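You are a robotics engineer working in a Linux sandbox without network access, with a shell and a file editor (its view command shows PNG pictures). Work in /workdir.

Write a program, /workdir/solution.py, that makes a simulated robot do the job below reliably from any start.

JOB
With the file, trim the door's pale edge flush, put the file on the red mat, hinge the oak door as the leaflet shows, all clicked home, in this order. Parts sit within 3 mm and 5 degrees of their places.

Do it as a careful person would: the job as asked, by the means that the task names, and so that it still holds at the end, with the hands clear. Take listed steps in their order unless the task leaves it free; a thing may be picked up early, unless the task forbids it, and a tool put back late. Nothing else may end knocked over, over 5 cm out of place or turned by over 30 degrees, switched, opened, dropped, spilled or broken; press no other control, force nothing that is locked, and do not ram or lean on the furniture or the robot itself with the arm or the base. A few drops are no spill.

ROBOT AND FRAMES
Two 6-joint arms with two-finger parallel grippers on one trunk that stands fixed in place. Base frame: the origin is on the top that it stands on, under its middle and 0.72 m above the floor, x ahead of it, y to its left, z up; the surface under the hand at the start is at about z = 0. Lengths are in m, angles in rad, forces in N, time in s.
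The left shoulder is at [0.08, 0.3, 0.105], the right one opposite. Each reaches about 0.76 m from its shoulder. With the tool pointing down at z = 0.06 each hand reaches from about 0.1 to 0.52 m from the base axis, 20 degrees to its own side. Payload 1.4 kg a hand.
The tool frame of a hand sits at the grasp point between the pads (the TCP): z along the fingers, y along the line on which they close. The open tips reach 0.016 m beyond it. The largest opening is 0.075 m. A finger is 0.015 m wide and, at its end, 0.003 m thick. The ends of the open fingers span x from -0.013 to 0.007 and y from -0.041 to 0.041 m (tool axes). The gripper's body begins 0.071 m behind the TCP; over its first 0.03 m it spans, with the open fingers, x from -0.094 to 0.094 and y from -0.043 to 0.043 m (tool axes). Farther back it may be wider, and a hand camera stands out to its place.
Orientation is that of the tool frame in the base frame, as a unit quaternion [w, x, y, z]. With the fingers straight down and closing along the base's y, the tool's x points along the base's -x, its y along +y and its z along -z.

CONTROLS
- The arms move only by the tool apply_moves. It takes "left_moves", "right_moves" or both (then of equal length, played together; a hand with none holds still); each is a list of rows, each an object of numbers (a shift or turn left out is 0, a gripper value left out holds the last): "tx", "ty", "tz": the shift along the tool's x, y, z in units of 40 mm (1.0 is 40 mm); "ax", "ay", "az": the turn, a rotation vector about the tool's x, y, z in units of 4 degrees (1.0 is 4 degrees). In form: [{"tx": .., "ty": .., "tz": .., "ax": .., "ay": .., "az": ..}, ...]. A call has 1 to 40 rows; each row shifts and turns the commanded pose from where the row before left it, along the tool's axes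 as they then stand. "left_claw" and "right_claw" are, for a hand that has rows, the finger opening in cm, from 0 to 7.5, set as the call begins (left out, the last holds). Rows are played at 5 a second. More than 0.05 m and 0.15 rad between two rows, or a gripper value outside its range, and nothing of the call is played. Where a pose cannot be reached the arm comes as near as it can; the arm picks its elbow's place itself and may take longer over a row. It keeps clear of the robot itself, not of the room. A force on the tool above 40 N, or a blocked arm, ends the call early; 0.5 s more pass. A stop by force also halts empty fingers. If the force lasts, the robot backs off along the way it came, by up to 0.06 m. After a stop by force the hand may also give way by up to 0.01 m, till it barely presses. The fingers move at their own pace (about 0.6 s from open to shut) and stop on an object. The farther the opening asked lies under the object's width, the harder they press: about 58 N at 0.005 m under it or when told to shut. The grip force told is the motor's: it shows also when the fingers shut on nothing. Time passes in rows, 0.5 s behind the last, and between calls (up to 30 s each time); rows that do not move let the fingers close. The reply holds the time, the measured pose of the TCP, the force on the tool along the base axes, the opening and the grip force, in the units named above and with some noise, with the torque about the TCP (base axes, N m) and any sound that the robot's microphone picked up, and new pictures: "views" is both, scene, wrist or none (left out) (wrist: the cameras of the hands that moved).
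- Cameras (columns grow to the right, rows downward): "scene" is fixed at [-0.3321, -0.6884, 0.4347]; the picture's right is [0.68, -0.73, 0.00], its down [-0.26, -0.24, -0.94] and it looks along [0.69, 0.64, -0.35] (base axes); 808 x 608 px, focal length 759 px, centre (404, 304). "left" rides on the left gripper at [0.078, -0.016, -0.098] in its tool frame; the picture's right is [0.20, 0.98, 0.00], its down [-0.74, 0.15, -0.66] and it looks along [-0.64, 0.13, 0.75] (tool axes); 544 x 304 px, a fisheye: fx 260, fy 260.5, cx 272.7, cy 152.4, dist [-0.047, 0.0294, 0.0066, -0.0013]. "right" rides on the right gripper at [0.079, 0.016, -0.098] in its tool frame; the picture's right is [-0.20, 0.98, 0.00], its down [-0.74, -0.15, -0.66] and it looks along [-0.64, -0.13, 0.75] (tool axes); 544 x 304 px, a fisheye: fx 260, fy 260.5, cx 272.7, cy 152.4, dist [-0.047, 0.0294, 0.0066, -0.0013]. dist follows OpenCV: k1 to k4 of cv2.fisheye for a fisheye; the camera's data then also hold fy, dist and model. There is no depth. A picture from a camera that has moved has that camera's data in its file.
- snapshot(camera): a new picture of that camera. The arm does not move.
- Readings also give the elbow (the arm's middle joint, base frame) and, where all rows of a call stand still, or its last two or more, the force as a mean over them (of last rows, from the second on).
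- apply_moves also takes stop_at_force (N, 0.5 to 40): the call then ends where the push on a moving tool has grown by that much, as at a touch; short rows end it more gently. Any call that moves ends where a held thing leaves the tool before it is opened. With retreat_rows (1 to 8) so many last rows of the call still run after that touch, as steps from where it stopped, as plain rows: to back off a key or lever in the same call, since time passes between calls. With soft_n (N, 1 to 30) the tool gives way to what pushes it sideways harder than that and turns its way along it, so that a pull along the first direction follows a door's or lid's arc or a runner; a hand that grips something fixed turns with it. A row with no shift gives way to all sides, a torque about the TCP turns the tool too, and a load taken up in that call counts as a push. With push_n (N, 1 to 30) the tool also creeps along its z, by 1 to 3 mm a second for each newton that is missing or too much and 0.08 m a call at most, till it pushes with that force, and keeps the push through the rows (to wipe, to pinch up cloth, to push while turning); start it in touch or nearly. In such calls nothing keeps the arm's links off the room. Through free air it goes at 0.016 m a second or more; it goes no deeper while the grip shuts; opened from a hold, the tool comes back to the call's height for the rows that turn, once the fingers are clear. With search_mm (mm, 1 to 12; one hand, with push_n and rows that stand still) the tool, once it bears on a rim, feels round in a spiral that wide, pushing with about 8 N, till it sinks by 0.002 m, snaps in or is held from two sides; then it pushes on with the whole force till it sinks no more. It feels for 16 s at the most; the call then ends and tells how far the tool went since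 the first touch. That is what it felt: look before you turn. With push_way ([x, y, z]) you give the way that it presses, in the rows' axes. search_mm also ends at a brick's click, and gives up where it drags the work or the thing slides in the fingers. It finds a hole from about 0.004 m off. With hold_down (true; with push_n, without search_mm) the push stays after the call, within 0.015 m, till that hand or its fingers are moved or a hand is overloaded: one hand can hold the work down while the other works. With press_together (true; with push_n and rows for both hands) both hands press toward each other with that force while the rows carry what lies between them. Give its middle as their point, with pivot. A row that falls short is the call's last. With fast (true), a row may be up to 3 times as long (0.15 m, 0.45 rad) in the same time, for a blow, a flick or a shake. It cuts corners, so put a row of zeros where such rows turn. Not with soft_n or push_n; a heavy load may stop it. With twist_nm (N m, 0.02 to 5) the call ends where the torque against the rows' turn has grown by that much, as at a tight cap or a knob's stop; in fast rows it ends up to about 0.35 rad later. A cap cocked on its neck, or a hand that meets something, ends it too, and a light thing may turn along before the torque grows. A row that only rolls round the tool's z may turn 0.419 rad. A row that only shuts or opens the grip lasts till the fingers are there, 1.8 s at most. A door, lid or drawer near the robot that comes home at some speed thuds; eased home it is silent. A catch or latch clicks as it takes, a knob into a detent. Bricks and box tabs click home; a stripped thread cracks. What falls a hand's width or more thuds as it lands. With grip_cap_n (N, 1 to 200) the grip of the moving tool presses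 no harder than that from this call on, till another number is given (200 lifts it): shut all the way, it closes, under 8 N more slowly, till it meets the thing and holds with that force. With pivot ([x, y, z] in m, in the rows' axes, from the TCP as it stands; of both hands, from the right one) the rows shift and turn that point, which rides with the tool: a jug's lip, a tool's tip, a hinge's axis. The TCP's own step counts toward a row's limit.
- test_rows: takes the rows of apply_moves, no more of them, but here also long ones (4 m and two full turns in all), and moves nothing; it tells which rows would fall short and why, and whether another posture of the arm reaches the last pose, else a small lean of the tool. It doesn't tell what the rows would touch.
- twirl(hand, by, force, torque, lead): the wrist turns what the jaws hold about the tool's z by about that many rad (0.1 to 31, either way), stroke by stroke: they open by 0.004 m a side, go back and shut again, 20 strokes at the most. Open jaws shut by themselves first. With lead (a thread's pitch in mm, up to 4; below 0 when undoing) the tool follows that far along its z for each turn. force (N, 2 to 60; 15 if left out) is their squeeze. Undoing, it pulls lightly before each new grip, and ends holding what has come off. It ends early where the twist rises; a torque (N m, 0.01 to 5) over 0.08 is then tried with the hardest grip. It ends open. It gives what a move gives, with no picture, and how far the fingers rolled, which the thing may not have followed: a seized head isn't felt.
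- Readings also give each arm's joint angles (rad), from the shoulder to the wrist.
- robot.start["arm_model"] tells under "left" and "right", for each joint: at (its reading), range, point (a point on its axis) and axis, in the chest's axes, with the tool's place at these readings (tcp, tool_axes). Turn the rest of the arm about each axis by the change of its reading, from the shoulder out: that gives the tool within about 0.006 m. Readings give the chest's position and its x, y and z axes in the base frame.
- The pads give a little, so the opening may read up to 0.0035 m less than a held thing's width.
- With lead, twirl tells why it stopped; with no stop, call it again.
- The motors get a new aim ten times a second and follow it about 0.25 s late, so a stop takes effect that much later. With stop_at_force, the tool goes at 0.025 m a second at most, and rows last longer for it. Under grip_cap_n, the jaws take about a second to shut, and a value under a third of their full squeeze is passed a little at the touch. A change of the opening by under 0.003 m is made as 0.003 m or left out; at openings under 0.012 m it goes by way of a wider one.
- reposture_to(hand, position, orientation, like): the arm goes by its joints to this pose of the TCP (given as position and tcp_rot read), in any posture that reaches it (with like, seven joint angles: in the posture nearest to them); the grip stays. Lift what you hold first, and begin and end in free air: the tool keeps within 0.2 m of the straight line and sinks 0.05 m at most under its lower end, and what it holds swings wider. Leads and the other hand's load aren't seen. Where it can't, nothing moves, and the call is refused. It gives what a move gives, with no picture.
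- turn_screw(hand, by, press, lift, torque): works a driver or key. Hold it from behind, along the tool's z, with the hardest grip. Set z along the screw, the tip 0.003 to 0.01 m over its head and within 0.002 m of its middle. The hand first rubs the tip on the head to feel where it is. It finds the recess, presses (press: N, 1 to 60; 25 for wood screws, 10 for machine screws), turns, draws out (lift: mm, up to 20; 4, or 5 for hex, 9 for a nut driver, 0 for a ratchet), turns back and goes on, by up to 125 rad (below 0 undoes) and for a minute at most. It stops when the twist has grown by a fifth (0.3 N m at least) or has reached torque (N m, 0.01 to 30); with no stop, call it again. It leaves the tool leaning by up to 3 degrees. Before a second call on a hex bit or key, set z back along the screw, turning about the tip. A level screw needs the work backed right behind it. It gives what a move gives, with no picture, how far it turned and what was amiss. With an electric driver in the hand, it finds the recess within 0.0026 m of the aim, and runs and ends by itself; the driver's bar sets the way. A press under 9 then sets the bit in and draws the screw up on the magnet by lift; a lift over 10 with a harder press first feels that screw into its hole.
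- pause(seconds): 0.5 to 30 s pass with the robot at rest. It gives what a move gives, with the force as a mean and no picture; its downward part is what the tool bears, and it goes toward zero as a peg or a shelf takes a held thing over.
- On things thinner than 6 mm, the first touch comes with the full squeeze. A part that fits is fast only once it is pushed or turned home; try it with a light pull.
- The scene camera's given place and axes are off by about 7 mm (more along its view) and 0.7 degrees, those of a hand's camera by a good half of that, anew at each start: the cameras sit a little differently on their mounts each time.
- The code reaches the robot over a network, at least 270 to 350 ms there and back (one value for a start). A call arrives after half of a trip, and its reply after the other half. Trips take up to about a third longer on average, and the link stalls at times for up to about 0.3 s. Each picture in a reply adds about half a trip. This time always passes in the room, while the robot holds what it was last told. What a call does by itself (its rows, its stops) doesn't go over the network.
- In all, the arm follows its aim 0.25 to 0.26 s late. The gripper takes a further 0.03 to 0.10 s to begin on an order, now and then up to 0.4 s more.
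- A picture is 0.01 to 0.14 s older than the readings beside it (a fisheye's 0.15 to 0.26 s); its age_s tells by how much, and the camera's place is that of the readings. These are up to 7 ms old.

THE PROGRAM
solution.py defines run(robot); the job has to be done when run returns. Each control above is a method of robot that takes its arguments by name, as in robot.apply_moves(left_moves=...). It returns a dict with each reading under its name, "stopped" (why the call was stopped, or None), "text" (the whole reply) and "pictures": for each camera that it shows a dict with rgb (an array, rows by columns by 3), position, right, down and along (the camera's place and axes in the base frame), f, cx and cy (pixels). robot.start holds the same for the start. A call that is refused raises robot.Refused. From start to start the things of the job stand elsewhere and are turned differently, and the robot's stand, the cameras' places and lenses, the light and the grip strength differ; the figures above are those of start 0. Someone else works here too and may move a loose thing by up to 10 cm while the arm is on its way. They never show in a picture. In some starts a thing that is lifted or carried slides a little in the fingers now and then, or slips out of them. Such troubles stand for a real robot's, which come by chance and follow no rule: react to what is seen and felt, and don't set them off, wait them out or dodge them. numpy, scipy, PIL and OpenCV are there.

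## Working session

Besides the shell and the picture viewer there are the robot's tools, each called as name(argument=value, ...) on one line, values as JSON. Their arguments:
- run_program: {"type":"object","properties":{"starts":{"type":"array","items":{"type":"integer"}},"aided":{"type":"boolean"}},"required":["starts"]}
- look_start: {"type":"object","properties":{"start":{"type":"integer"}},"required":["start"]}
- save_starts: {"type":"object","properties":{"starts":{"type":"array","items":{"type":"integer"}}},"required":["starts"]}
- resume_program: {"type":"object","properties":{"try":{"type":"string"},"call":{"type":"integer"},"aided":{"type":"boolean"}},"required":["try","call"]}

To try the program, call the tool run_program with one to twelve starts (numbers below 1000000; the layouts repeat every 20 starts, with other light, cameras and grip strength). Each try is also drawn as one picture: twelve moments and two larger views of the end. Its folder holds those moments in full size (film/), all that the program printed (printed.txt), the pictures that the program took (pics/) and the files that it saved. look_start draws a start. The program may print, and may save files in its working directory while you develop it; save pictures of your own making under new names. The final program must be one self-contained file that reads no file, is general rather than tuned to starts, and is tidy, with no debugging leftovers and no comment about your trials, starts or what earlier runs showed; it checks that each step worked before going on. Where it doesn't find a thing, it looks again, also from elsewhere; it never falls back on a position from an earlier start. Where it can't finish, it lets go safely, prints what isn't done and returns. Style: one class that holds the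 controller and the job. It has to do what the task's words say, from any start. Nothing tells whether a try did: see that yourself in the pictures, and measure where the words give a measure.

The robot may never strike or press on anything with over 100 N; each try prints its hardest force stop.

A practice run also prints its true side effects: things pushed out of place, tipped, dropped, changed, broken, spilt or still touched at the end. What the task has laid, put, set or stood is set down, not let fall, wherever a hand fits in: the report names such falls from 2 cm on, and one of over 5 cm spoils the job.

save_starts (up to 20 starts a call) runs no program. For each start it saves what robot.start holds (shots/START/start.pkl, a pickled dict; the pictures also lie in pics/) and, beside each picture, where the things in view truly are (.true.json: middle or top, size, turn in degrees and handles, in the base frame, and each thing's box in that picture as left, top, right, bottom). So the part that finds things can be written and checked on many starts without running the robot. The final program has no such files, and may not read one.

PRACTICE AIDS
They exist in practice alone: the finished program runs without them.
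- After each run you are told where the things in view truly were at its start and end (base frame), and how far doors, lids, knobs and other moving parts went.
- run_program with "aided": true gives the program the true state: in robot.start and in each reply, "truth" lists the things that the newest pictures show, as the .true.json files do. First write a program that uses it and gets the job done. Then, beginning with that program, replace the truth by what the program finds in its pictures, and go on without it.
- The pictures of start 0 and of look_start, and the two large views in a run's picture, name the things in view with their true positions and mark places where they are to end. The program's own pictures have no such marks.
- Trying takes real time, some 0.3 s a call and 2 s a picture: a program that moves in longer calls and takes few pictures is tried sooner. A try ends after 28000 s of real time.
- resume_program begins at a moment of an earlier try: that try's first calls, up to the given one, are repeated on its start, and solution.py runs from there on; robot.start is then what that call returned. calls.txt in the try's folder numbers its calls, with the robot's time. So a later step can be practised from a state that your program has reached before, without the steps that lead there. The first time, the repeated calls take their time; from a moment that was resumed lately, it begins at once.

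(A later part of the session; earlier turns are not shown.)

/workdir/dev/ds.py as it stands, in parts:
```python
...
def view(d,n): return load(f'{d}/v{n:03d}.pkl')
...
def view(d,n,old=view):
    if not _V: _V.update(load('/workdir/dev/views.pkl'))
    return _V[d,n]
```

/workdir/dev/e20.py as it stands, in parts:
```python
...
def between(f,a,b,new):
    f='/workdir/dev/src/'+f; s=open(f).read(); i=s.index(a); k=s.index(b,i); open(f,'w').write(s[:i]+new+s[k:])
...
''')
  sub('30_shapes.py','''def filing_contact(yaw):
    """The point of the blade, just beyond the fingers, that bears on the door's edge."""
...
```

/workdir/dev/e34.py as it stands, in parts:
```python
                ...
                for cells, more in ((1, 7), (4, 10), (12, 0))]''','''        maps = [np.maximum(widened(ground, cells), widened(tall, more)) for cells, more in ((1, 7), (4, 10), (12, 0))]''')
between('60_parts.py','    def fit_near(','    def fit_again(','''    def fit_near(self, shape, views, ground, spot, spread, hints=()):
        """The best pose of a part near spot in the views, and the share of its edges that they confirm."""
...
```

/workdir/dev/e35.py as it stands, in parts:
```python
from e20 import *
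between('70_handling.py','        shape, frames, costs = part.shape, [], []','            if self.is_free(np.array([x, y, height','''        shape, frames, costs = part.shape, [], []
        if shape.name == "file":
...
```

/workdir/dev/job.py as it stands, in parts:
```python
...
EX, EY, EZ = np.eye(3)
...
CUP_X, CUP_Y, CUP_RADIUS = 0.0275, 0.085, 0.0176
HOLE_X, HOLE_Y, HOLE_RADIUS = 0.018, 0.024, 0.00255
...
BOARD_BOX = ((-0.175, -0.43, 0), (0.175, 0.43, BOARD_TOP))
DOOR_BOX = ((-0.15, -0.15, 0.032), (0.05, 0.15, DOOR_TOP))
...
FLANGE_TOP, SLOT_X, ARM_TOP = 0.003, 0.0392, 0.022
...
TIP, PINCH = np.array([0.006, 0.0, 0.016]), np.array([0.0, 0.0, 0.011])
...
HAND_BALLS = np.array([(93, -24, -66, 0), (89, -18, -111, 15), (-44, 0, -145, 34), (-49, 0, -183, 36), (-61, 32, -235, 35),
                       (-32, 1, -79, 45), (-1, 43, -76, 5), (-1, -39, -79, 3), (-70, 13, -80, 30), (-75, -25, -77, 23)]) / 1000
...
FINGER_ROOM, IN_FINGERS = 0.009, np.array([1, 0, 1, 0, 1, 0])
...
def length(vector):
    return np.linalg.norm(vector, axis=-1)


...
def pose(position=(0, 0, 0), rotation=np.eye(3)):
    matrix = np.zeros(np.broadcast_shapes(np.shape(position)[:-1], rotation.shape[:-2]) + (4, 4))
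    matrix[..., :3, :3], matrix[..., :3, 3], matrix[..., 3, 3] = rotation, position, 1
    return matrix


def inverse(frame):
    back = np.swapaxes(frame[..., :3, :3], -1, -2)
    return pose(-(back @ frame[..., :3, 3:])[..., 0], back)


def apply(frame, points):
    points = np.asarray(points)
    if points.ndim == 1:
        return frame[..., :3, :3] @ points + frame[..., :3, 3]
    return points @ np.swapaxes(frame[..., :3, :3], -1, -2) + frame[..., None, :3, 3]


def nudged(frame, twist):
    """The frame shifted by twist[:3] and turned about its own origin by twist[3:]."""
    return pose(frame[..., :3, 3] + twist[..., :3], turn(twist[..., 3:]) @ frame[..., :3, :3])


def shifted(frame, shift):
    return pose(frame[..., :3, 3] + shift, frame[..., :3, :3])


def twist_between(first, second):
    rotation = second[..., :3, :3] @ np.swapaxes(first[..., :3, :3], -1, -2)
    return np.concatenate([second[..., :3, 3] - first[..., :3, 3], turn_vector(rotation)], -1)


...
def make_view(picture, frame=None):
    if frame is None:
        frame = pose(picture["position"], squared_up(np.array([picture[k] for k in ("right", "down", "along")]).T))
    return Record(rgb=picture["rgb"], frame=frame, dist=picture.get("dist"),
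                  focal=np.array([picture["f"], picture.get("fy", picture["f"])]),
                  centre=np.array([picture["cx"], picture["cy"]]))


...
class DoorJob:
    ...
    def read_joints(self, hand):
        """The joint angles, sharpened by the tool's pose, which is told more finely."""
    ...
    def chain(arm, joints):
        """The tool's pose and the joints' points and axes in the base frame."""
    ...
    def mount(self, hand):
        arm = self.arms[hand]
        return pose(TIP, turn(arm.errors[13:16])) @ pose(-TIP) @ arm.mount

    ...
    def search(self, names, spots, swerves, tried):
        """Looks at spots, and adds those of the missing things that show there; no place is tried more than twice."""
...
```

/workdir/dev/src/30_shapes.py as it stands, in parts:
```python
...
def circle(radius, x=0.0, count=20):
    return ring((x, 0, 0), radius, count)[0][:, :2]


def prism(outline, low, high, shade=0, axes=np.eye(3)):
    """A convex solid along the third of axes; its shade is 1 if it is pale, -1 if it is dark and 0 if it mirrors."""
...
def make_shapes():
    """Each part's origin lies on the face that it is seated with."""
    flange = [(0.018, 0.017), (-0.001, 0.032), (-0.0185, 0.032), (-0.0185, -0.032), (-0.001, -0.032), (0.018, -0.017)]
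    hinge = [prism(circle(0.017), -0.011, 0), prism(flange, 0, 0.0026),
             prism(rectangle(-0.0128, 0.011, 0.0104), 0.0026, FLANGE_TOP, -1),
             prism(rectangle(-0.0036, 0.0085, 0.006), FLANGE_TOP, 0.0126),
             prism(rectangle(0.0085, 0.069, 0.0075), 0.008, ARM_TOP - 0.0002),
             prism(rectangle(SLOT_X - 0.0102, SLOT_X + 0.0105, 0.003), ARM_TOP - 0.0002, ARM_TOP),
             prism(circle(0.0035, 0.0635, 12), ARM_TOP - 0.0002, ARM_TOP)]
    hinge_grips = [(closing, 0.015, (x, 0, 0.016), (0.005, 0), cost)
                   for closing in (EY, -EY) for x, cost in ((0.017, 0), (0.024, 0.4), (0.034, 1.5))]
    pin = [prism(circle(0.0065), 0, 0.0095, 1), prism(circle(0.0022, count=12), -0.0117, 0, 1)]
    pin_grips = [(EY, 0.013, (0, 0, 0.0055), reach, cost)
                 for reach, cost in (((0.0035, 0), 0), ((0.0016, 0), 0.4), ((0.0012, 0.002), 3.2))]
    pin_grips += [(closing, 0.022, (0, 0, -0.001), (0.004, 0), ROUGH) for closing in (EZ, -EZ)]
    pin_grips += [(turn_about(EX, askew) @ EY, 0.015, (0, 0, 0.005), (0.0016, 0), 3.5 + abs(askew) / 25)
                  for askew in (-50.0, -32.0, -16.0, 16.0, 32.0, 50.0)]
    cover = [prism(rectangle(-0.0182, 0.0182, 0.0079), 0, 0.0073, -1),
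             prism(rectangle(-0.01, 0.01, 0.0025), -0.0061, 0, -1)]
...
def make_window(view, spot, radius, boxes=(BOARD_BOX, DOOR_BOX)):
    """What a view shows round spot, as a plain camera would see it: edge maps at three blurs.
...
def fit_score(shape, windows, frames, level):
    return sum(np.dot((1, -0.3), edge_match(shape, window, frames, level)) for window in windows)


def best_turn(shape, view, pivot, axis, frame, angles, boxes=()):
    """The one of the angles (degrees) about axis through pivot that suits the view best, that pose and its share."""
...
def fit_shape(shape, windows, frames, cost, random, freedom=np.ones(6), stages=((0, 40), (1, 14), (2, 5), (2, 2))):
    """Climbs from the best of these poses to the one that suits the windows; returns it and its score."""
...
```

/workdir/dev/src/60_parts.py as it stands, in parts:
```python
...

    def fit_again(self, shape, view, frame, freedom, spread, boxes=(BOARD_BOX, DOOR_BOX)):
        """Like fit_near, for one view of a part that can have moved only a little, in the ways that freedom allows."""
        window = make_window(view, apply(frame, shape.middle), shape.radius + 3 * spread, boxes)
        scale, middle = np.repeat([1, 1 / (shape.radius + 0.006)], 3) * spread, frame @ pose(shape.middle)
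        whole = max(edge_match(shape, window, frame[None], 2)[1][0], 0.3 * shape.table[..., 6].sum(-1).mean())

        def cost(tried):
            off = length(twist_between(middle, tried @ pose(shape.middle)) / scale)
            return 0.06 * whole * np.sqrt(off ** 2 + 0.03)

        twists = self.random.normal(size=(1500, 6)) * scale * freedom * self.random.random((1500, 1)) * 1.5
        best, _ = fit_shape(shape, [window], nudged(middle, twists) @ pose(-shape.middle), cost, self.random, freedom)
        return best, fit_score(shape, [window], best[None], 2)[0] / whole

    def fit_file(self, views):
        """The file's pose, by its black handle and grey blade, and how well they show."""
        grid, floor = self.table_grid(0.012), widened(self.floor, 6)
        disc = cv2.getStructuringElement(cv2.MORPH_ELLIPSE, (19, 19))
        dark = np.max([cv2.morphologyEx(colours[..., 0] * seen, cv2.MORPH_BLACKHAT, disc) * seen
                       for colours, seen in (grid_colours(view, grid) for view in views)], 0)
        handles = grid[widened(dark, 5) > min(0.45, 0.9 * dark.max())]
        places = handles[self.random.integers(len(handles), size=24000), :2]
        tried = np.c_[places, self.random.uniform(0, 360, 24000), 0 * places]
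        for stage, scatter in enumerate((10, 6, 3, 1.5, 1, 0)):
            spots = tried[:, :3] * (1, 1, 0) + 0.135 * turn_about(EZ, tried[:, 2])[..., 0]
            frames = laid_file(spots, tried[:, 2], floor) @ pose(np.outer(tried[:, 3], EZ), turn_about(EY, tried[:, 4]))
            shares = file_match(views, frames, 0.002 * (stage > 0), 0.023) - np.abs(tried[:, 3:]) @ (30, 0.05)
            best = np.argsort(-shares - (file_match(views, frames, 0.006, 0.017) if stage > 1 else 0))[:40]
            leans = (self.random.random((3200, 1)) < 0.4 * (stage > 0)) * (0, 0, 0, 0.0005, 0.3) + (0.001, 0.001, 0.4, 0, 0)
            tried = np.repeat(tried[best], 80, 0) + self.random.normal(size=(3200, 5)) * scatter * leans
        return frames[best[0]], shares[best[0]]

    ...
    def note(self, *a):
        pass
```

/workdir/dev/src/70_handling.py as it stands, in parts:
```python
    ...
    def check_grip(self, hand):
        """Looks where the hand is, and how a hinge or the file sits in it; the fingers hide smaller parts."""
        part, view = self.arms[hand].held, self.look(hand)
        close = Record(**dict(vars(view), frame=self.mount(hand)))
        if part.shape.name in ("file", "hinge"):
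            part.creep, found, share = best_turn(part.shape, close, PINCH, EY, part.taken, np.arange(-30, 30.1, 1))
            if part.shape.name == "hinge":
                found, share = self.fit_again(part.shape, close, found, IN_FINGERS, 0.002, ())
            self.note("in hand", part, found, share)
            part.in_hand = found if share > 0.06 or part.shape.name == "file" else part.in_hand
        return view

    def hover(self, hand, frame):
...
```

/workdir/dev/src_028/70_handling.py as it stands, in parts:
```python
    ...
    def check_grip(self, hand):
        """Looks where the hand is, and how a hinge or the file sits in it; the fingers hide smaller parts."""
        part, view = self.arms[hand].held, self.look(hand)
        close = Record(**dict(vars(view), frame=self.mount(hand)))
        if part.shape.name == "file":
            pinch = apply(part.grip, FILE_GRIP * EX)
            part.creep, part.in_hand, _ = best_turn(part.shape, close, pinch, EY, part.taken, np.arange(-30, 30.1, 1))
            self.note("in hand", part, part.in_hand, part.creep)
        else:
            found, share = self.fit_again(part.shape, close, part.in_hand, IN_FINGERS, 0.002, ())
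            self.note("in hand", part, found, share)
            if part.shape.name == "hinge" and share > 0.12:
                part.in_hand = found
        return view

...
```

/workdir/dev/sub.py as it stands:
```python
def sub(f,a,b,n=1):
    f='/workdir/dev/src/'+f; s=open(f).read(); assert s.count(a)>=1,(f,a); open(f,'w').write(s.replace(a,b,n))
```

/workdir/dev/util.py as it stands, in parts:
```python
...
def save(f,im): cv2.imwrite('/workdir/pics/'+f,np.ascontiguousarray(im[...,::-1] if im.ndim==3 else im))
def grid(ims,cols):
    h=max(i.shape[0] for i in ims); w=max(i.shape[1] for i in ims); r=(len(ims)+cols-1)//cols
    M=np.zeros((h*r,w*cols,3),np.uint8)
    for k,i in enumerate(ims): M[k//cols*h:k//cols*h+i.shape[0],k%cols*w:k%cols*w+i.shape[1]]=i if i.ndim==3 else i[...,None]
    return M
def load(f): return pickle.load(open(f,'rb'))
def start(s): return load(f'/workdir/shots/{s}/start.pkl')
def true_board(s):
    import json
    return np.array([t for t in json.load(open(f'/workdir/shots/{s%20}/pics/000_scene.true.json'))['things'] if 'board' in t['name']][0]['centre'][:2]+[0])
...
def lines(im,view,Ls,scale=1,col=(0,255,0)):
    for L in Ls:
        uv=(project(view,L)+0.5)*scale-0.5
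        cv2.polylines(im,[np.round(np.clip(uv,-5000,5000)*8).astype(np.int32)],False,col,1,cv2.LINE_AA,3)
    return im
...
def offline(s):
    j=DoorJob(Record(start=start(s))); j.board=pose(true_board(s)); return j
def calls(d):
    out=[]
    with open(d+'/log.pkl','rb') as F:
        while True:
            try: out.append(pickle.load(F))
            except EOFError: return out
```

```bash
cd /workdir/dev; cp -r src src_034; python - <<'E'
from e20 import *
sub('30_shapes.py','''             prism(circle(0.0035, 0.0635, 12), ARM_TOP - 0.0002, ARM_TOP)]
''','''             prism(circle(0.0035, 0.0635, 12), ARM_TOP - 0.0002, ARM_TOP)]
    hinge += [prism(circle(HOLE_RADIUS, HOLE_X - CUP_X, 12) + (0, y), 0.0026, FLANGE_TOP, -1) for y in (-HOLE_Y, HOLE_Y)]
''')
sub('60_parts.py','''    def fit_file(self, views):''','''    def fit_held(self, part, view):
        """How a hinge has shifted and turned in the fingers since it was taken, and the share that confirms it."""
        shape, spreads = part.shape, np.array([0.002, 0.001, 0.002, 1, 0.17, 1])
        window = make_window(view, apply(view.tool @ part.taken, shape.middle), shape.radius + 0.012)
        window.back, freedom = window.back @ view.tool, IN_FINGERS + 0.5 * np.eye(6)[1]
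        pinched, whole = shifted(part.taken, -PINCH), shape.table[..., 6].sum(-1).mean()

        def cost(tried):
            return 0.006 * whole * length(twist_between(pose(PINCH), tried @ inverse(pinched)) / spreads) ** 2

        twists = self.random.normal(size=(4000, 6)) * spreads * (freedom > 0) * self.random.random((4000, 1)) * 1.7
        best, _ = fit_shape(shape, [window], nudged(pose(PINCH), twists) @ pinched, cost, self.random, freedom)
        return best, fit_score(shape, [window], best[None], 2)[0] / whole

    def fit_file(self, views):''')
between('70_handling.py','        close = Record(**dict(vars(view), frame=self.mount(hand)))','        return view\n','''        if part.shape.name == "file":
            close = Record(**dict(vars(view), frame=self.mount(hand)))
            part.creep, found, share = best_turn(part.shape, close, PINCH, EY, part.taken, np.arange(-30, 30.1, 1))
            self.note("in hand", part, found, share)
            part.in_hand = found
        elif part.shape.name == "hinge":
            found, share = self.fit_held(part, view)
            self.note("in hand", part, found, share)
            part.in_hand = found if share > 0.1 else part.in_hand
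''')
sub('60_parts.py','def fit_again(self, shape, view, frame, freedom, spread, boxes=(BOARD_BOX, DOOR_BOX)):','def fit_again(self, shape, view, frame, freedom, spread):')
sub('60_parts.py','shape.radius + 3 * spread, boxes)','shape.radius + 3 * spread)')
E
sh build.sh; cd ../runs; t(){ echo "== $1"; awk -v a=$2 -v b=$3 '$1+0>=a && $1+0<=b' 034_start$1/trace.txt | cut -c1-130 | head -${4:-40}; }; t 41 167 280 75; t 74 341 385 30
```

```text
== 41
167 v62 examine pin [50, 384, 25] t90 h-166 share 0.47 err [0.2, -1.3, 0.4] t91 y107.0
167 PLAN pin [50, 384, 25] t90 h-166 c 2.9 left g13/0.4 y14 p42 s0 -> [18, 109, 53] t0 h60 y60 p-48 s0 final
168 v63 hover pin [49, 384, 25] t90 h-166 share 0.15 err [-0.7, -1.3, 0.4] t91 y107.0 moved [-1.0, -0.0, 0.0, 0.0, 0.0, 0.0]
173  shut miss [1.8, -1.1, 0.1, -0.1, -0.2, -0.0] w 0.0114
177 v65   touch [-2.0, 0.7, 1.2] agree 0.87 err [-1.5, -3.0, 4.8] t3 y84.0
178    rub goal [2.0, 0.6] at [-1.9, 2.0, 0.1] true [0, -1, -4] slack 0.0 lead [0.0, 0.0]
179    rub goal [-3.0, 1.8] at [-2.5, 2.2, -0.1] true [0, -1, -4] slack 1.6 lead [1.4, -0.8]
180    rub goal [4.0, -0.6] at [-1.0, 1.6, 0.0] true [1, 0, -4] slack 1.8 lead [1.2, -1.1]
181    rub goal [-4.0, -1.8] at [-2.3, 0.5, -0.4] true [0, -1, -4] slack 3.8 lead [3.0, -2.4]
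182    rub goal [4.0, -3.0] at [-0.6, 0.7, 0.0] true [1, -1, -4] slack 4.5 lead [2.3, -3.8]
183    rub goal [-4.0, 0.0] at [-2.2, -0.4, -0.3] true [0, -1, -4] slack 5.0 lead [4.0, -6.0]
184    rub goal [4.0, 2.0] at [-0.1, 1.0, 0.1] true [1, -1, -4] slack 5.0 lead [3.3, -5.8]
185    rub goal [-4.0, 3.2] at [-2.3, 1.4, -1.1] true [1, -1, -5] slack 5.0 lead [4.5, -5.1]
186    rub goal [4.0, 4.4] at [-0.2, 1.5, -1.4] true [1, 0, -6] slack 5.0 lead [3.9, -4.0]
187    rub goal [-4.0, 0.0] at [-1.8, 0.9, -1.5] true [1, -1, -6] slack 5.0 lead [5.3, -2.2]
188    rub goal [4.0, -3.0] at [-0.1, 0.8, -1.5] true [1, 0, -6] slack 5.0 lead [4.5, -2.8]
189    rub goal [-4.0, -4.4] at [-1.6, -0.6, -1.7] true [1, -1, -6] slack 5.0 lead [4.7, -4.5]
193 v67   touch [-2.2, 1.0, -0.3] agree 0.90 err [-1.7, -3.7, 3.3] t2 y83.0
194    rub goal [2.0, 0.6] at [-1.3, 1.8, -0.8] true [1, -1, -5] slack 0.0 lead [0.0, 0.0]
195    rub goal [-3.0, 1.8] at [-2.4, 1.8, -1.0] true [1, -1, -6] slack 1.3 lead [1.2, -0.7]
196    rub goal [4.0, -0.6] at [-0.9, 1.7, -1.0] true [1, -1, -6] slack 1.6 lead [0.9, -0.7]
197    rub goal [-4.0, -1.8] at [-1.8, 0.5, -1.2] true [1, -1, -6] slack 3.6 lead [2.7, -2.1]
198    rub goal [4.0, -3.0] at [-0.5, 0.5, -1.0] true [1, -1, -6] slack 4.4 lead [1.9, -3.5]
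199    rub goal [-4.0, 0.0] at [-1.9, -0.6, -1.2] true [1, -1, -6] slack 5.0 lead [3.5, -5.6]
200    rub goal [4.0, 2.0] at [-0.2, 0.8, -1.3] true [1, -1, -6] slack 5.0 lead [2.7, -5.2]
201    rub goal [-4.0, 3.2] at [-1.9, 1.4, -1.5] true [1, -1, -6] slack 5.0 lead [4.2, -4.5]
202    rub goal [4.0, 4.4] at [-0.0, 1.4, -1.4] true [1, -1, -6] slack 5.0 lead [3.5, -3.4]
203    rub goal [-4.0, 0.0] at [-1.7, 1.6, -1.5] true [1, -1, -6] slack 5.0 lead [4.9, -1.6]
204    rub goal [4.0, -3.0] at [-0.0, 1.1, -1.6] true [1, -1, -6] slack 5.0 lead [4.1, -2.6]
205    rub goal [-4.0, -4.4] at [-1.5, -0.6, -1.6] true [1, -1, -6] slack 5.0 lead [4.6, -4.7]
209 v69   touch [-2.1, 1.2, 0.4] agree 0.92 err [-1.6, -2.6, 4.0] t2 y84.0
210    rub goal [2.0, 0.6] at [-1.4, 1.9, 0.2] true [1, -1, -4] slack 0.0 lead [0.0, 0.0]
211    rub goal [-3.0, 1.8] at [-2.4, 1.9, -0.2] true [0, -1, -5] slack 1.3 lead [1.2, -0.8]
212    rub goal [4.0, -0.6] at [-0.9, 1.7, -1.2] true [1, -1, -5] slack 1.6 lead [1.0, -0.8]
213    rub goal [-4.0, -1.8] at [-2.1, 1.2, -1.5] true [1, -1, -6] slack 3.5 lead [2.7, -2.2]
214    rub goal [4.0, -3.0] at [-0.0, 0.5, -1.5] true [1, -1, -6] slack 4.3 lead [2.0, -4.0]
215    rub goal [-4.0, 0.0] at [-2.2, 0.3, -1.7] true [1, -1, -6] slack 5.0 lead [3.4, -6.1]
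216    rub goal [4.0, 2.0] at [0.1, 0.9, -1.5] true [1, -1, -6] slack 5.0 lead [2.8, -6.3]
217    rub goal [-4.0, 3.2] at [-2.0, 1.0, -2.0] true [1, -1, -6] slack 5.0 lead [4.2, -5.6]
218    rub goal [4.0, 4.4] at [0.2, 1.3, -2.1] true [1, -1, -6] slack 5.0 lead [3.5, -4.2]
219    rub goal [-4.0, 0.0] at [-1.6, 1.4, -2.0] true [1, -1, -6] slack 5.0 lead [4.8, -2.4]
220    rub goal [4.0, -3.0] at [0.2, 0.8, -1.9] true [1, -1, -6] slack 5.0 lead [4.0, -3.2]
221    rub goal [-4.0, -4.4] at [-1.4, -0.6, -2.1] true [1, -1, -6] slack 5.0 lead [4.4, -5.1]
230 v72 examine pin [47, 383, 25] t90 h-167 share 0.46 err [0.3, -1.7, 0.4] t91 y106.0
230 PLAN pin [47, 383, 25] t90 h-167 c 2.9 left g13/0.4 y13 p42 s0 -> [18, 109, 53] t0 h60 y60 p-48 s0 final
231 v73 hover pin [47, 383, 25] t90 h-167 share 0.11 err [-0.4, -1.5, 0.4] t91 y106.0 moved [-0.7, 0.2, 0.0, 0.0, 0.0, 0.0]
234  shut miss [0.5, 0.4, 1.0, 0.0, 0.0, 0.1] w 0.0112
238 v75   touch [-0.9, 3.1, -1.4] agree 0.93 err [-0.4, -1.6, 3.2] t2 y87.0
239    rub goal [2.0, 0.6] at [-0.3, 0.0, -0.2] true [1, -1, -6] slack 0.0 lead [0.0, 0.0]
240    rub goal [-3.0, 1.8] at [-0.8, 0.3, -0.3] true [1, -1, -6] slack 0.9 lead [0.8, 0.4]
241    rub goal [4.0, -0.6] at [0.2, 0.3, -0.4] true [1, -1, -6] slack 1.8 lead [0.0, 1.3]
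242    rub goal [-4.0, -1.8] at [-1.6, -0.1, -0.7] true [1, -1, -6] slack 3.3 lead [1.4, 0.7]
243    rub goal [4.0, -3.0] at [0.9, -0.5, -0.7] true [1, -1, -6] slack 4.3 lead [0.5, -0.3]
244    rub goal [-4.0, 0.0] at [-1.7, -0.3, -0.7] true [1, -1, -7] slack 5.0 lead [1.6, -1.8]
245    rub goal [4.0, 2.0] at [0.7, -0.2, -0.7] true [1, -1, -7] slack 5.0 lead [0.8, -1.7]
246    rub goal [-4.0, 3.2] at [-1.5, 0.6, -1.0] true [1, -1, -7] slack 5.0 lead [1.9, -0.3]
247    rub goal [4.0, 4.4] at [0.7, 0.9, -0.9] true [1, 0, -7] slack 5.0 lead [1.1, 1.3]
248    rub goal [-4.0, 0.0] at [-1.1, 1.2, -1.2] true [1, 0, -7] slack 5.0 lead [2.2, 3.4]
249    rub goal [4.0, -3.0] at [1.0, 0.5, -1.3] true [1, 0, -7] slack 5.0 lead [1.2, 2.7]
250    rub goal [-4.0, -4.4] at [-1.4, -0.1, -1.3] true [1, 0, -7] slack 5.0 lead [2.3, 0.6]
254 v77   touch [-1.0, 3.2, -0.9] agree 0.89 err [0.5, -0.5, 4.7] t2 y87.0
255    rub goal [2.0, 0.6] at [-0.2, 0.8, -0.0] true [0, 0, -6] slack 0.0 lead [0.0, 0.0]
256    rub goal [-3.0, 1.8] at [-0.7, 0.2, -0.1] true [0, 0, -6] slack 0.9 lead [0.8, -0.1]
257    rub goal [4.0, -0.6] at [0.6, -0.1, -0.1] true [0, 0, -6] slack 1.8 lead [-0.0, 0.8]
258    rub goal [-4.0, -1.8] at [-0.6, -0.3, -0.4] true [0, 0, -6] slack 3.2 lead [1.1, 0.5]
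259    rub goal [4.0, -3.0] at [1.3, -0.6, -0.3] true [1, 0, -7] slack 4.5 lead [-0.0, -0.4]
260    rub goal [-4.0, 0.0] at [-0.5, -0.9, -0.6] true [1, 0, -7] slack 5.0 lead [0.9, -1.8]
261    rub goal [4.0, 2.0] at [1.2, -0.8, -0.7] true [0, 0, -7] slack 5.0 lead [-0.3, -1.3]
262    rub goal [-4.0, 3.2] at [-1.2, 0.1, -0.8] true [0, -1, -7] slack 5.0 lead [0.7, 0.4]
263    rub goal [4.0, 4.4] at [0.5, 0.7, -0.9] true [-1, 0, -7] slack 5.0 lead [-0.3, 2.3]
264    rub goal [-4.0, 0.0] at [-1.7, 0.9, -1.0] true [-1, 0, -7] slack 5.0 lead [0.9, 4.4]
265    rub goal [4.0, -3.0] at [0.5, 0.6, -1.1] true [-1, 0, -7] slack 5.0 lead [0.1, 3.9]
266    rub goal [-4.0, -4.4] at [-0.8, -0.2, -1.2] true [0, 0, -7] slack 5.0 lead [1.3, 1.7]
270 v79   touch [-2.4, -0.4, 6.3] agree 0.91 err [0.1, -1.1, 5.9] t1 y88.0
271    rub goal [2.0, 0.6] at [-1.5, 2.2, 0.8] true [-1, 2, 0] slack 0.0 lead [0.0, 0.0]
== 74
341 v118 examine cover [-76, 79, 55] t0 h-97 share 0.37 err [1.0, 0.5, -1.4] t0 y173.0
341 PLAN cover [-76, 79, 55] t0 h-97 c 0.5 right g16/0.0 y83 p12 s-0 -> [67, -85, 72] t0 h0 y-0 p12 s0 final
342 v119 hover cover [-76, 80, 55] t0 h84 share 0.47 err [0.8, 0.8, -1.4] t0 y173.0 moved [-0.3, 0.3, 0.0, -0.0, -0.0, 0.3]
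345  shut miss [-0.3, -0.2, -0.2, 0.2, -0.1, 0.1] w 0.016
349    rub goal [2.0, 0.6] at [-0.8, -0.4, -1.9] true [-2, 0, 0] slack 0.0 lead [0.0, 0.0]
350    rub goal [-3.0, 1.8] at [0.2, -0.2, -6.0] true [0, -1, -5] slack 1.1 lead [1.0, 0.6]
351    back [ 1.33  0.13 -0.87]
352 v121   shake drift [0.3, 0.2, -1.0] seen [1.0, -0.7, 0.0, 0.1, -0.3, -0.2] agree 0.86 err [0.7, 0.3, -1.4] t0 y90.0
353    push 15 [0.2, -0.3, -0.9] F [-0.4, 0.2, 13.0]
354    push 18 [0.6, -0.2, -1.2] F [0.6, -0.5, 16.4]
355    push 20.5 [1.0, 0.0, -1.7] F [0.7, 0.6, 17.7]
357 v122   shake drift [1.8, -0.5, -0.4] seen [1.6, -0.4, -0.5, 0.2, -0.3, -0.1] agree 0.89 err [0.3, 0.6, -0.9] t0 y90.0
358    push 15 [0.3, 0.0, -0.7] F [-1.0, -0.5, 12.5]
359    push 18 [0.2, 0.1, -1.3] F [-0.5, -0.3, 15.9]
360    push 20.5 [0.3, 0.1, -1.5] F [0.1, -0.2, 17.5]
369    tap [-0.6  -0.27  0.74]
370    push 15 [-0.2, -0.3, -4.2] F [-0.6, 1.1, 10.8]
371    push 18 [0.0, -0.4, -4.3] F [0.0, 1.4, 15.0]
372    push 20.5 [0.1, -0.4, -4.7] F [0.6, 0.6, 17.2]
378    tap [-1.28  1.68  1.12]
379    push 15 [-0.9, 1.5, -3.6] F [1.2, -0.1, 12.5]
380    push 18 [-0.7, 1.4, -4.1] F [1.2, 1.2, 15.6]
381    push 20.5 [-0.7, 1.4, -4.3] F [0.4, -1.5, 17.2]
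385 v126 examine cover [68, -86, 72] t0 h2 share 0.46 err [-0.1, -1.0, -1.3] t1 y92.0
385 PLAN cover [67, -85, 75] t0 h0 c 0.5 right g16/0.0 y-0 p12 s0 -> [67, -85, 72] t0 h0 y-0 p12 s0 final
```

```bash
cd /workdir/dev; cat > t103.py <<'E'
import glob,re,sys,numpy as np
rows=[]
for d in sorted(glob.glob('/workdir/runs/%s_*'%sys.argv[1])):
    out=[];cur=None;prev=None
    for l in open(d+'/trace.txt'):
        m=re.match(r'(\d+) PLAN (\w+).* (left|right) .*p(-?\d+) s-?\d+ (final|stage)',l)
        if m: cur=[m[2][0]+m[3][0]+m[4]+':']; out.append(cur); name=m[2]; pitch=int(m[4]); prev=None; continue
        if cur is None: continue
        if 'touch' in l or 'in hand' in l: prev=None
        m=re.search(r'rub goal \[(.*?)\] at \[(.*?)\] true \[(.*?)\] slack (\S+)',l)
        if m:
            g,a,t=(np.array(eval(x+',') if x else (0,0,0)) for x in m.groups()[:3]); sl=float(m[4])
            if prev is not None: rows.append((name,pitch,abs(g[0]-prev[0][0])+sl+prev[2],abs(a[0]-prev[1][0]),t[2],prev[3]))
            prev=(g,a,sl,t[2])
        for k,c in (('rub goal','r'),('touch','T'),(' back ','b'),('shake drift','s'),('  push','p'),(' tap ','t'),('snap','!'),('left the tool','X'),('shut miss','g'),('examine','e')):
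            if k in l: cur.append(c)
    print(d[-3:],' '.join(re.sub(r'(.)\1{3,}',lambda m:m[1]+str(len(m[0])),''.join(c)) for c in out))
for nm in ('pin','cover','hinge'):
  for lab,f in (('in',lambda r:r[4]<-2 and r[5]<-2),('out',lambda r:r[4]>=-2 and r[5]>=-2)):
    R=[r for r in rows if r[0]==nm and f(r) and r[2]>8]
    if R: print(nm,lab,len(R),sorted('%.2f'%(r[3]/r[2]) for r in R)[::max(1,len(R)//25)])
E
python t103.py 034
```

```text
t41 hl24:gXe hl28:grbs hl-4:grbs pl20:gTr4bs!p pl16:gTrrrbsp!p pl4:gTr5bsp!p pl2:ge pl-2:ge pl-48:gTr12Tr12Tr12e pl-48:gTr12Tr12Trrrbse pl8:gsp!p cl32:grbse cr12:gsp!p cl4:gXe12 cl12:grbsp!p
t42 hl16:grbs hl8:gr4bs pl12:gTrrbs!p pl8:gTrbs!p pl0:gTrbsp!p pl8:gTr5bs!p cl20:gr5bs!p cl12:gr4bsp!p
t44 hl20:grbs hl8:grbssrbssrbssrbssrbssrbssr6bssr6bssrbssr5bsse hl4:grrbs pl20:gTrbsp!p pl12:gTrrbsp!p pl6:ge pl-40:gTrrrbse pl8:gsp!p pl-14:ge pl44:gTrrbse pl8:e pl8:gsp!p cl28:grrbs!p cl12:grbsp!p
t70 hl12:gr4bs hl-20:grbse hl8:grbs pl8:gTr5bs!p pl12:gTr4bs!p pl4:gTr6bsp!p pl-0:ge pl-48:gTr5bse pl8:e pl8:gsp!p cl-0:ge cl16:grrbsp!p cl-48:ge cl12:grbs!p
t71 hr28:grbss hl12:grrbs pr32:gTrrrbse pr8:gsp!p pl28:gTrrrbs!p pl12:gTrrbs!p pl-22:ge pl44:gTrrbse pl12:gsp!p cl4:ge cr12:grbsp!p cl20:grbs!p
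t74 hr24:grbssrbssrbssrbssrbssrbse hr8:grbssrbs hl12:grbs pr20:gTrrbsp!p pl-36:gTrrrbse pr8:gspppspppt!p pl-2:ge pl44:gTrrbse pr12:gsp!p pl0:ge pl46:ge pr44:gTr5bse pl12:gs!p cl8:ge cr12:gXe cr12:grrbspppsppptppptpppe cr12:gs!p cl-48:ee cl-0:e cl-0:e cl-0:e31
t77 hr24:grbs hl12:grbs pr28:gTrbsp!p pl28:gTrrbs!p pl12:gTrrbsp!p pr6:ge pl-48:gTrrrbse pl12:gsp!p cl-0:e cl-0:e cl-0:e11 cl-44:ge cr8:grbsp!p cl-0:e cl-0:e cl-0:e12 cl-0:e cl-0:e cl-0:e11 cl-0:e cl-0:e cl-0:e11
t80 hl4:grbse hr16:grbs hl-4:grbs pl20:gTrbs!p pl16:gTrrbs!p pl6:ge pl-40:gTrbse pl8:gsp!p pl4:ge pr46:ge pl-44:gTrrbse pl8:e pl8:gsp!p cl32:grbse cr12:gsp!p cl8:grrbs!p
t85 hl16:grbs hl8:grbs pl12:gTrbsp!p pl12:gTrrrbs!p pl0:gTr5bs!p pl-10:ge pl7: pl3:ge pl44:gTrrbse pl36:gTrrrbse pl8:e pl8:gs!p cl20:gr5bs!p cl12:gr5bs!p
t88 hr24:grrbss hl16:grbs pr24:gTr7bsp!p pl28:gTrrrbs!p pl-28:gTr12Trrbspp!p pl-2:ge pl44:gTr4bse pl16:gspppspppt!p cl4:ge cr12:grbspppsppptp!p cl24:grbs!p
t93 hl32:grbs hl4:grbs pr20:gee pl24:gTrbs!p pl-24:gTrrrbspppspppt!p pl6:ge pl-40:gTr4bse pl8:gsp!p pl-18:ge pl44:gTrbse pl8:e pl8:gspp!p cl40:grbse cr16:gsp!p cl12:grbsp!p
t99 hr32:grbs hl12:grbs pr24:gTrrbsp!p pl-36:gTrrrbse pr8:gspppspppt!p pl6:ge pl-40:e pl-40:gTr5bTr12Tr12e pl-40:gTr4bse pr16:gs!p pl-20:ge pl46:ge pl46:ge pr44:gTrrbse pl12:e pl36:gTrbse pl12:gspppspppt!p cl8:ge cr16:grbspp!p cl-24:ge cl20:ge cl20:grrrbsp!p
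pin in 100 ['0.04', '0.07', '0.08', '0.08', '0.09', '0.09', '0.09', '0.10', '0.10', '0.11', '0.11', '0.12', '0.12', '0.12', '0.13', '0.13', '0.13', '0.14', '0.15', '0.15', '0.16', '0.19', '0.21', '0.24', '0.26']
pin out 15 ['0.03', '0.11', '0.15', '0.18', '0.19', '0.23', '0.25', '0.29', '0.33', '0.39', '0.40', '0.46', '0.53', '0.60', '0.71']
cover out 7 ['0.12', '0.19', '0.35', '0.37', '0.41', '0.43', '0.58']
hinge in 2 ['0.24', '0.24']
hinge out 8 ['0.14', '0.14', '0.20', '0.21', '0.22', '0.26', '0.29', '0.67']
```

```bash
cd /workdir/dev; cat > t104.py <<'E'
import glob,re,sys,numpy as np
for d in sorted(glob.glob('/workdir/runs/034_*')):
    seq=[]
    for l in list(open(d+'/trace.txt'))+['end']:
        m=re.search(r'rub goal \[(.*?)\] at \[(.*?)\] true \[(.*?)\]',l)
        if m: seq.append(np.r_[eval(m[2]),eval(m[3])[2]])
        elif 'snap' not in l:
            if len(seq)>=5:
                S=np.array(seq); print(d[-3:],len(S),'truez',S[:7,3].astype(int),'ptp5',np.ptp(S[:5,:2],axis=0).round(1),'ptp6',np.ptp(S[:6,:2],axis=0).round(1),'z',S[:7,2])
            seq=[]
E
python t104.py; python - <<'E'
from util import *
C={c[0]:c for c in calls('/workdir/runs/034_start77')}
for n in (388,389,390,391,392):
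    r=C[n][3]; print(n,[k for k in C[n][2] if 'moves' in k],r['left_position'],r['left_elbow'],r['left_joint angles'],r['left_force'],r['right_position'],r['right_elbow'],r['stopped'])
E
```

```text
t41 5 truez [ 0  0  0 -2 -3] ptp5 [7.7 3.7] ptp6 [7.7 3.7] z [-0.   0.1  0.1 -1.4 -2.9]
t41 12 truez [-4 -4 -4 -4 -4 -4 -4] ptp5 [1.9 1.7] ptp6 [1.9 2.6] z [ 0.1 -0.1  0.  -0.4  0.  -0.3  0.1]
t41 12 truez [-5 -6 -6 -6 -6 -6 -6] ptp5 [1.9 1.3] ptp6 [1.9 2.4] z [-0.8 -1.  -1.  -1.2 -1.  -1.2 -1.3]
t41 12 truez [-4 -5 -5 -6 -6 -6 -6] ptp5 [2.4 1.4] ptp6 [2.4 1.6] z [ 0.2 -0.2 -1.2 -1.5 -1.5 -1.7 -1.5]
t41 12 truez [-6 -6 -6 -6 -6 -7 -7] ptp5 [2.5 0.8] ptp6 [2.6 0.8] z [-0.2 -0.3 -0.4 -0.7 -0.7 -0.7 -0.7]
t41 12 truez [-6 -6 -6 -6 -7 -7 -7] ptp5 [2.  1.4] ptp6 [2.  1.7] z [-0.  -0.1 -0.1 -0.4 -0.3 -0.6 -0.7]
t42 5 truez [-4 -4 -4 -4 -6] ptp5 [1.9 1.3] ptp6 [1.9 1.3] z [-1.2 -1.3 -1.3 -1.6 -2.9]
t42 5 truez [ 0  0 -1 -1 -6] ptp5 [3.5 0.7] ptp6 [3.5 0.7] z [ 0.3  0.7 -0.   0.9 -4.5]
t44 6 truez [ 0  0  0  0 -8 -9] ptp5 [3.5 0.5] ptp6 [3.8 2.4] z [ 2.9  3.1  3.   3.2 -4.9 -5.3]
t44 6 truez [ 0  0  0  0 -7 -8] ptp5 [2.8 2.1] ptp6 [4.2 4. ] z [ 2.9  3.3  2.5  3.  -5.  -5.3]
t44 5 truez [ 0  0  0  0 -7] ptp5 [2.5 1.4] ptp6 [2.5 1.4] z [ 2.3  2.5  2.3  2.6 -5.2]
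t70 5 truez [ 0  0  0  0 -4] ptp5 [6.6 4.9] ptp6 [6.6 4.9] z [ 0.1 -0.   0.1 -0.1 -3.4]
t70 6 truez [ 0  0  0  0  0 -3] ptp5 [6.4 2.1] ptp6 [6.4 3.2] z [ 0.1 -0.1  0.3  0.1  0.1 -2.8]
t70 5 truez [-4 -4 -4 -4 -6] ptp5 [1.9 1. ] ptp6 [1.9 1. ] z [-0.4 -0.7 -1.1 -1.2 -2.6]
t74 5 truez [ 0  0  0  0 -4] ptp5 [6.7 1.8] ptp6 [6.7 1.8] z [ 0.  -0.2 -0.3 -0.4 -3.7]
t85 5 truez [ 0  0  0  0 -3] ptp5 [5.1 2.6] ptp6 [5.1 2.6] z [-0.  -0.2 -0.  -0.2 -2.4]
t85 5 truez [ 0  0  0  0 -5] ptp5 [5.7 3.4] ptp6 [5.7 3.4] z [ 0.6  0.4  0.2  0.5 -4.2]
t85 5 truez [ 0  0  0 -1 -5] ptp5 [6.  2.5] ptp6 [6.  2.5] z [ 0.1  0.1 -0.2 -0.2 -4.5]
t88 7 truez [-4 -4 -4 -4 -5 -6 -6] ptp5 [1.6 1.6] ptp6 [1.7 1.6] z [-0.3 -0.7 -0.7 -1.  -1.7 -2.1 -2.3]
t88 12 truez [-3 -3 -3 -3 -3 -3 -3] ptp5 [3.5 2.3] ptp6 [3.5 2.3] z [-0.2 -0.3 -0.4 -0.5 -0.2 -0.1 -0.2]
t99 5 truez [ 0  0  0  0 -3] ptp5 [9.2 3.4] ptp6 [9.2 3.4] z [-0.  -0.2  0.1 -0.2 -2.6]
t99 12 truez [-3 -3 -3 -3 -3 -3 -3] ptp5 [4. 1.] ptp6 [4. 1.] z [-0.1 -0.1 -0.1 -0.1  0.3 -0.2 -0.1]
t99 12 truez [-3 -3 -3 -3 -3 -3 -3] ptp5 [3.4 3.4] ptp6 [3.4 4.3] z [-0.7 -0.7 -0.5 -0.8 -0.5 -0.8 -0.7]
388 ['right_moves'] [0.2653, 0.4268, 0.1785] [0.069, 0.305, 0.3689] [-0.51, -0.037, 0.0, 1.637, 1.428, 1.593, -0.15] [1.0, 0.0, -0.1] [0.3926, -0.3289, 0.0845] [0.147, -0.303, 0.3599] None
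389 ['right_moves'] [0.2652, 0.4268, 0.1785] [0.069, 0.305, 0.3689] [-0.51, -0.038, 0.0, 1.637, 1.428, 1.593, -0.15] [0.0, -0.3, -0.8] [0.2734, -0.4256, 0.1818] [0.0692, -0.3051, 0.3692] None
390 ['left_moves'] [0.2027, 0.5579, 0.1203] [0.087, 0.3409, 0.3671] [-0.984, 0.112, 0.0, 1.716, 1.199, 1.56, -0.611] [1.2, -0.3, 0.1] [0.2738, -0.425, 0.1817] [0.0701, -0.3049, 0.3691] stopped in row 13 (left hand): the arm was blocked (forearm on something outside); the commanded pose is now the measured one
391 ['left_moves'] [0.208, 0.5386, 0.1203] [0.0872, 0.3421, 0.367] [-0.993, 0.112, 0.0, 1.714, 1.22, 1.609, 0.005] [-0.4, -0.7, 0.5] [0.2736, -0.4252, 0.1818] [0.0688, -0.305, 0.3689] stopped in row 12 (left hand): the arm was blocked (forearm on something outside); the commanded pose is now the measured one
392 ['left_moves'] [0.421, 0.0442, 0.0914] [0.2018, 0.1929, 0.317] [0.642, 0.641, 0.0, 1.094, 1.229, 1.449, -0.805] [1.5, -2.0, 1.6] [0.2736, -0.4253, 0.1817] [0.0688, -0.305, 0.3689] None
```

```bash
cd /workdir/dev; python - <<'E'
from util import *
import json
ims=[]
for s in (17,14,0,10):
    st=start(s); ims.append(cv2.resize(st['pictures']['scene']['rgb'],None,fx=.9,fy=.9))
save('a.png',grid(ims,2))
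names={}
for s in range(20):
    for t in json.load(open(f'/workdir/shots/{s}/pics/000_scene.true.json'))['things']:
        if not any(k in t['name'] for k in ('pin','hinge','cover','door','file','mat','leaflet')): names.setdefault(t['name'],[]).append((s,t['centre']))
for k,v in names.items(): print(k,len(v),v[:4])
E
```

```text
white spirit bottle 2 [(1, [0.76, -0.04, 0.122]), (9, [0.76, -0.04, 0.122])]
```

View /workdir/pics/a.png

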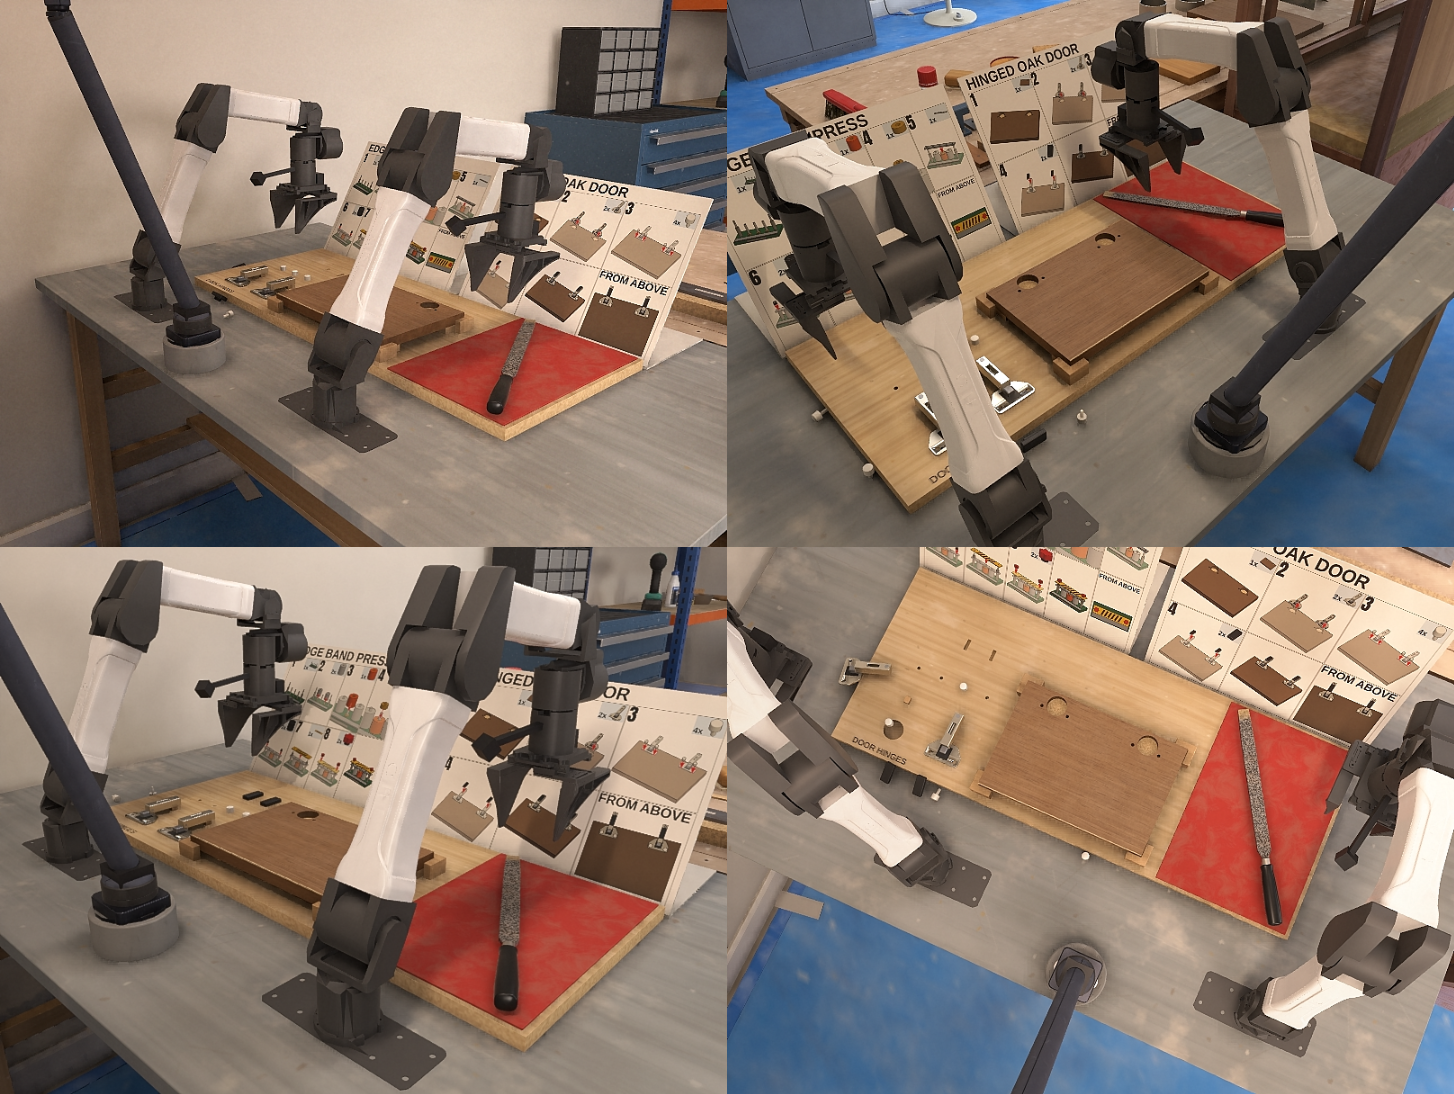

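```bash
cd /workdir/dev; python - <<'E'
from util import *
C={c[0]:c for c in calls('/workdir/runs/034_start77')}
j=offline(17)
for n in (390,391):
    j.reading=C[n][3]; q=j.read_joints('left'); T,P,A=j.chain(j.arms['left'],q)
    B=apply(T,HAND_BALLS[:,:3]); print((B[:,1]+HAND_BALLS[:,3]+.07).round(3),(P[:,1]+.07).round(3),B[:,2].round(2))
ims=[]
for s in (17,10,0,5):
    v=make_view(start(s)['pictures']['scene']); o=true_board(s); im=v.rgb.copy()
    for y,c in ((.66,(0,255,0)),(.70,(255,0,0)),(.74,(0,0,255))):
        lines(im,v,[np.c_[np.linspace(-.45,.3,20),np.full(20,y),np.zeros(20)]+o],1,c)
    ims.append(im[:,:500])
save('a.png',grid(ims,4))
E
```

```text
[0.57 0.58 0.67 0.67 0.69 0.68 0.67 0.59 0.69 0.65] [0.37 0.39 0.41 0.62 0.66 0.63] [0.18 0.22 0.27 0.31 0.36 0.2  0.2  0.2  0.21 0.2 ]
[0.51 0.53 0.67 0.67 0.69 0.67 0.63 0.58 0.7  0.67] [0.37 0.39 0.41 0.62 0.66 0.63] [0.18 0.22 0.27 0.31 0.36 0.2  0.2  0.2  0.21 0.2 ]
```

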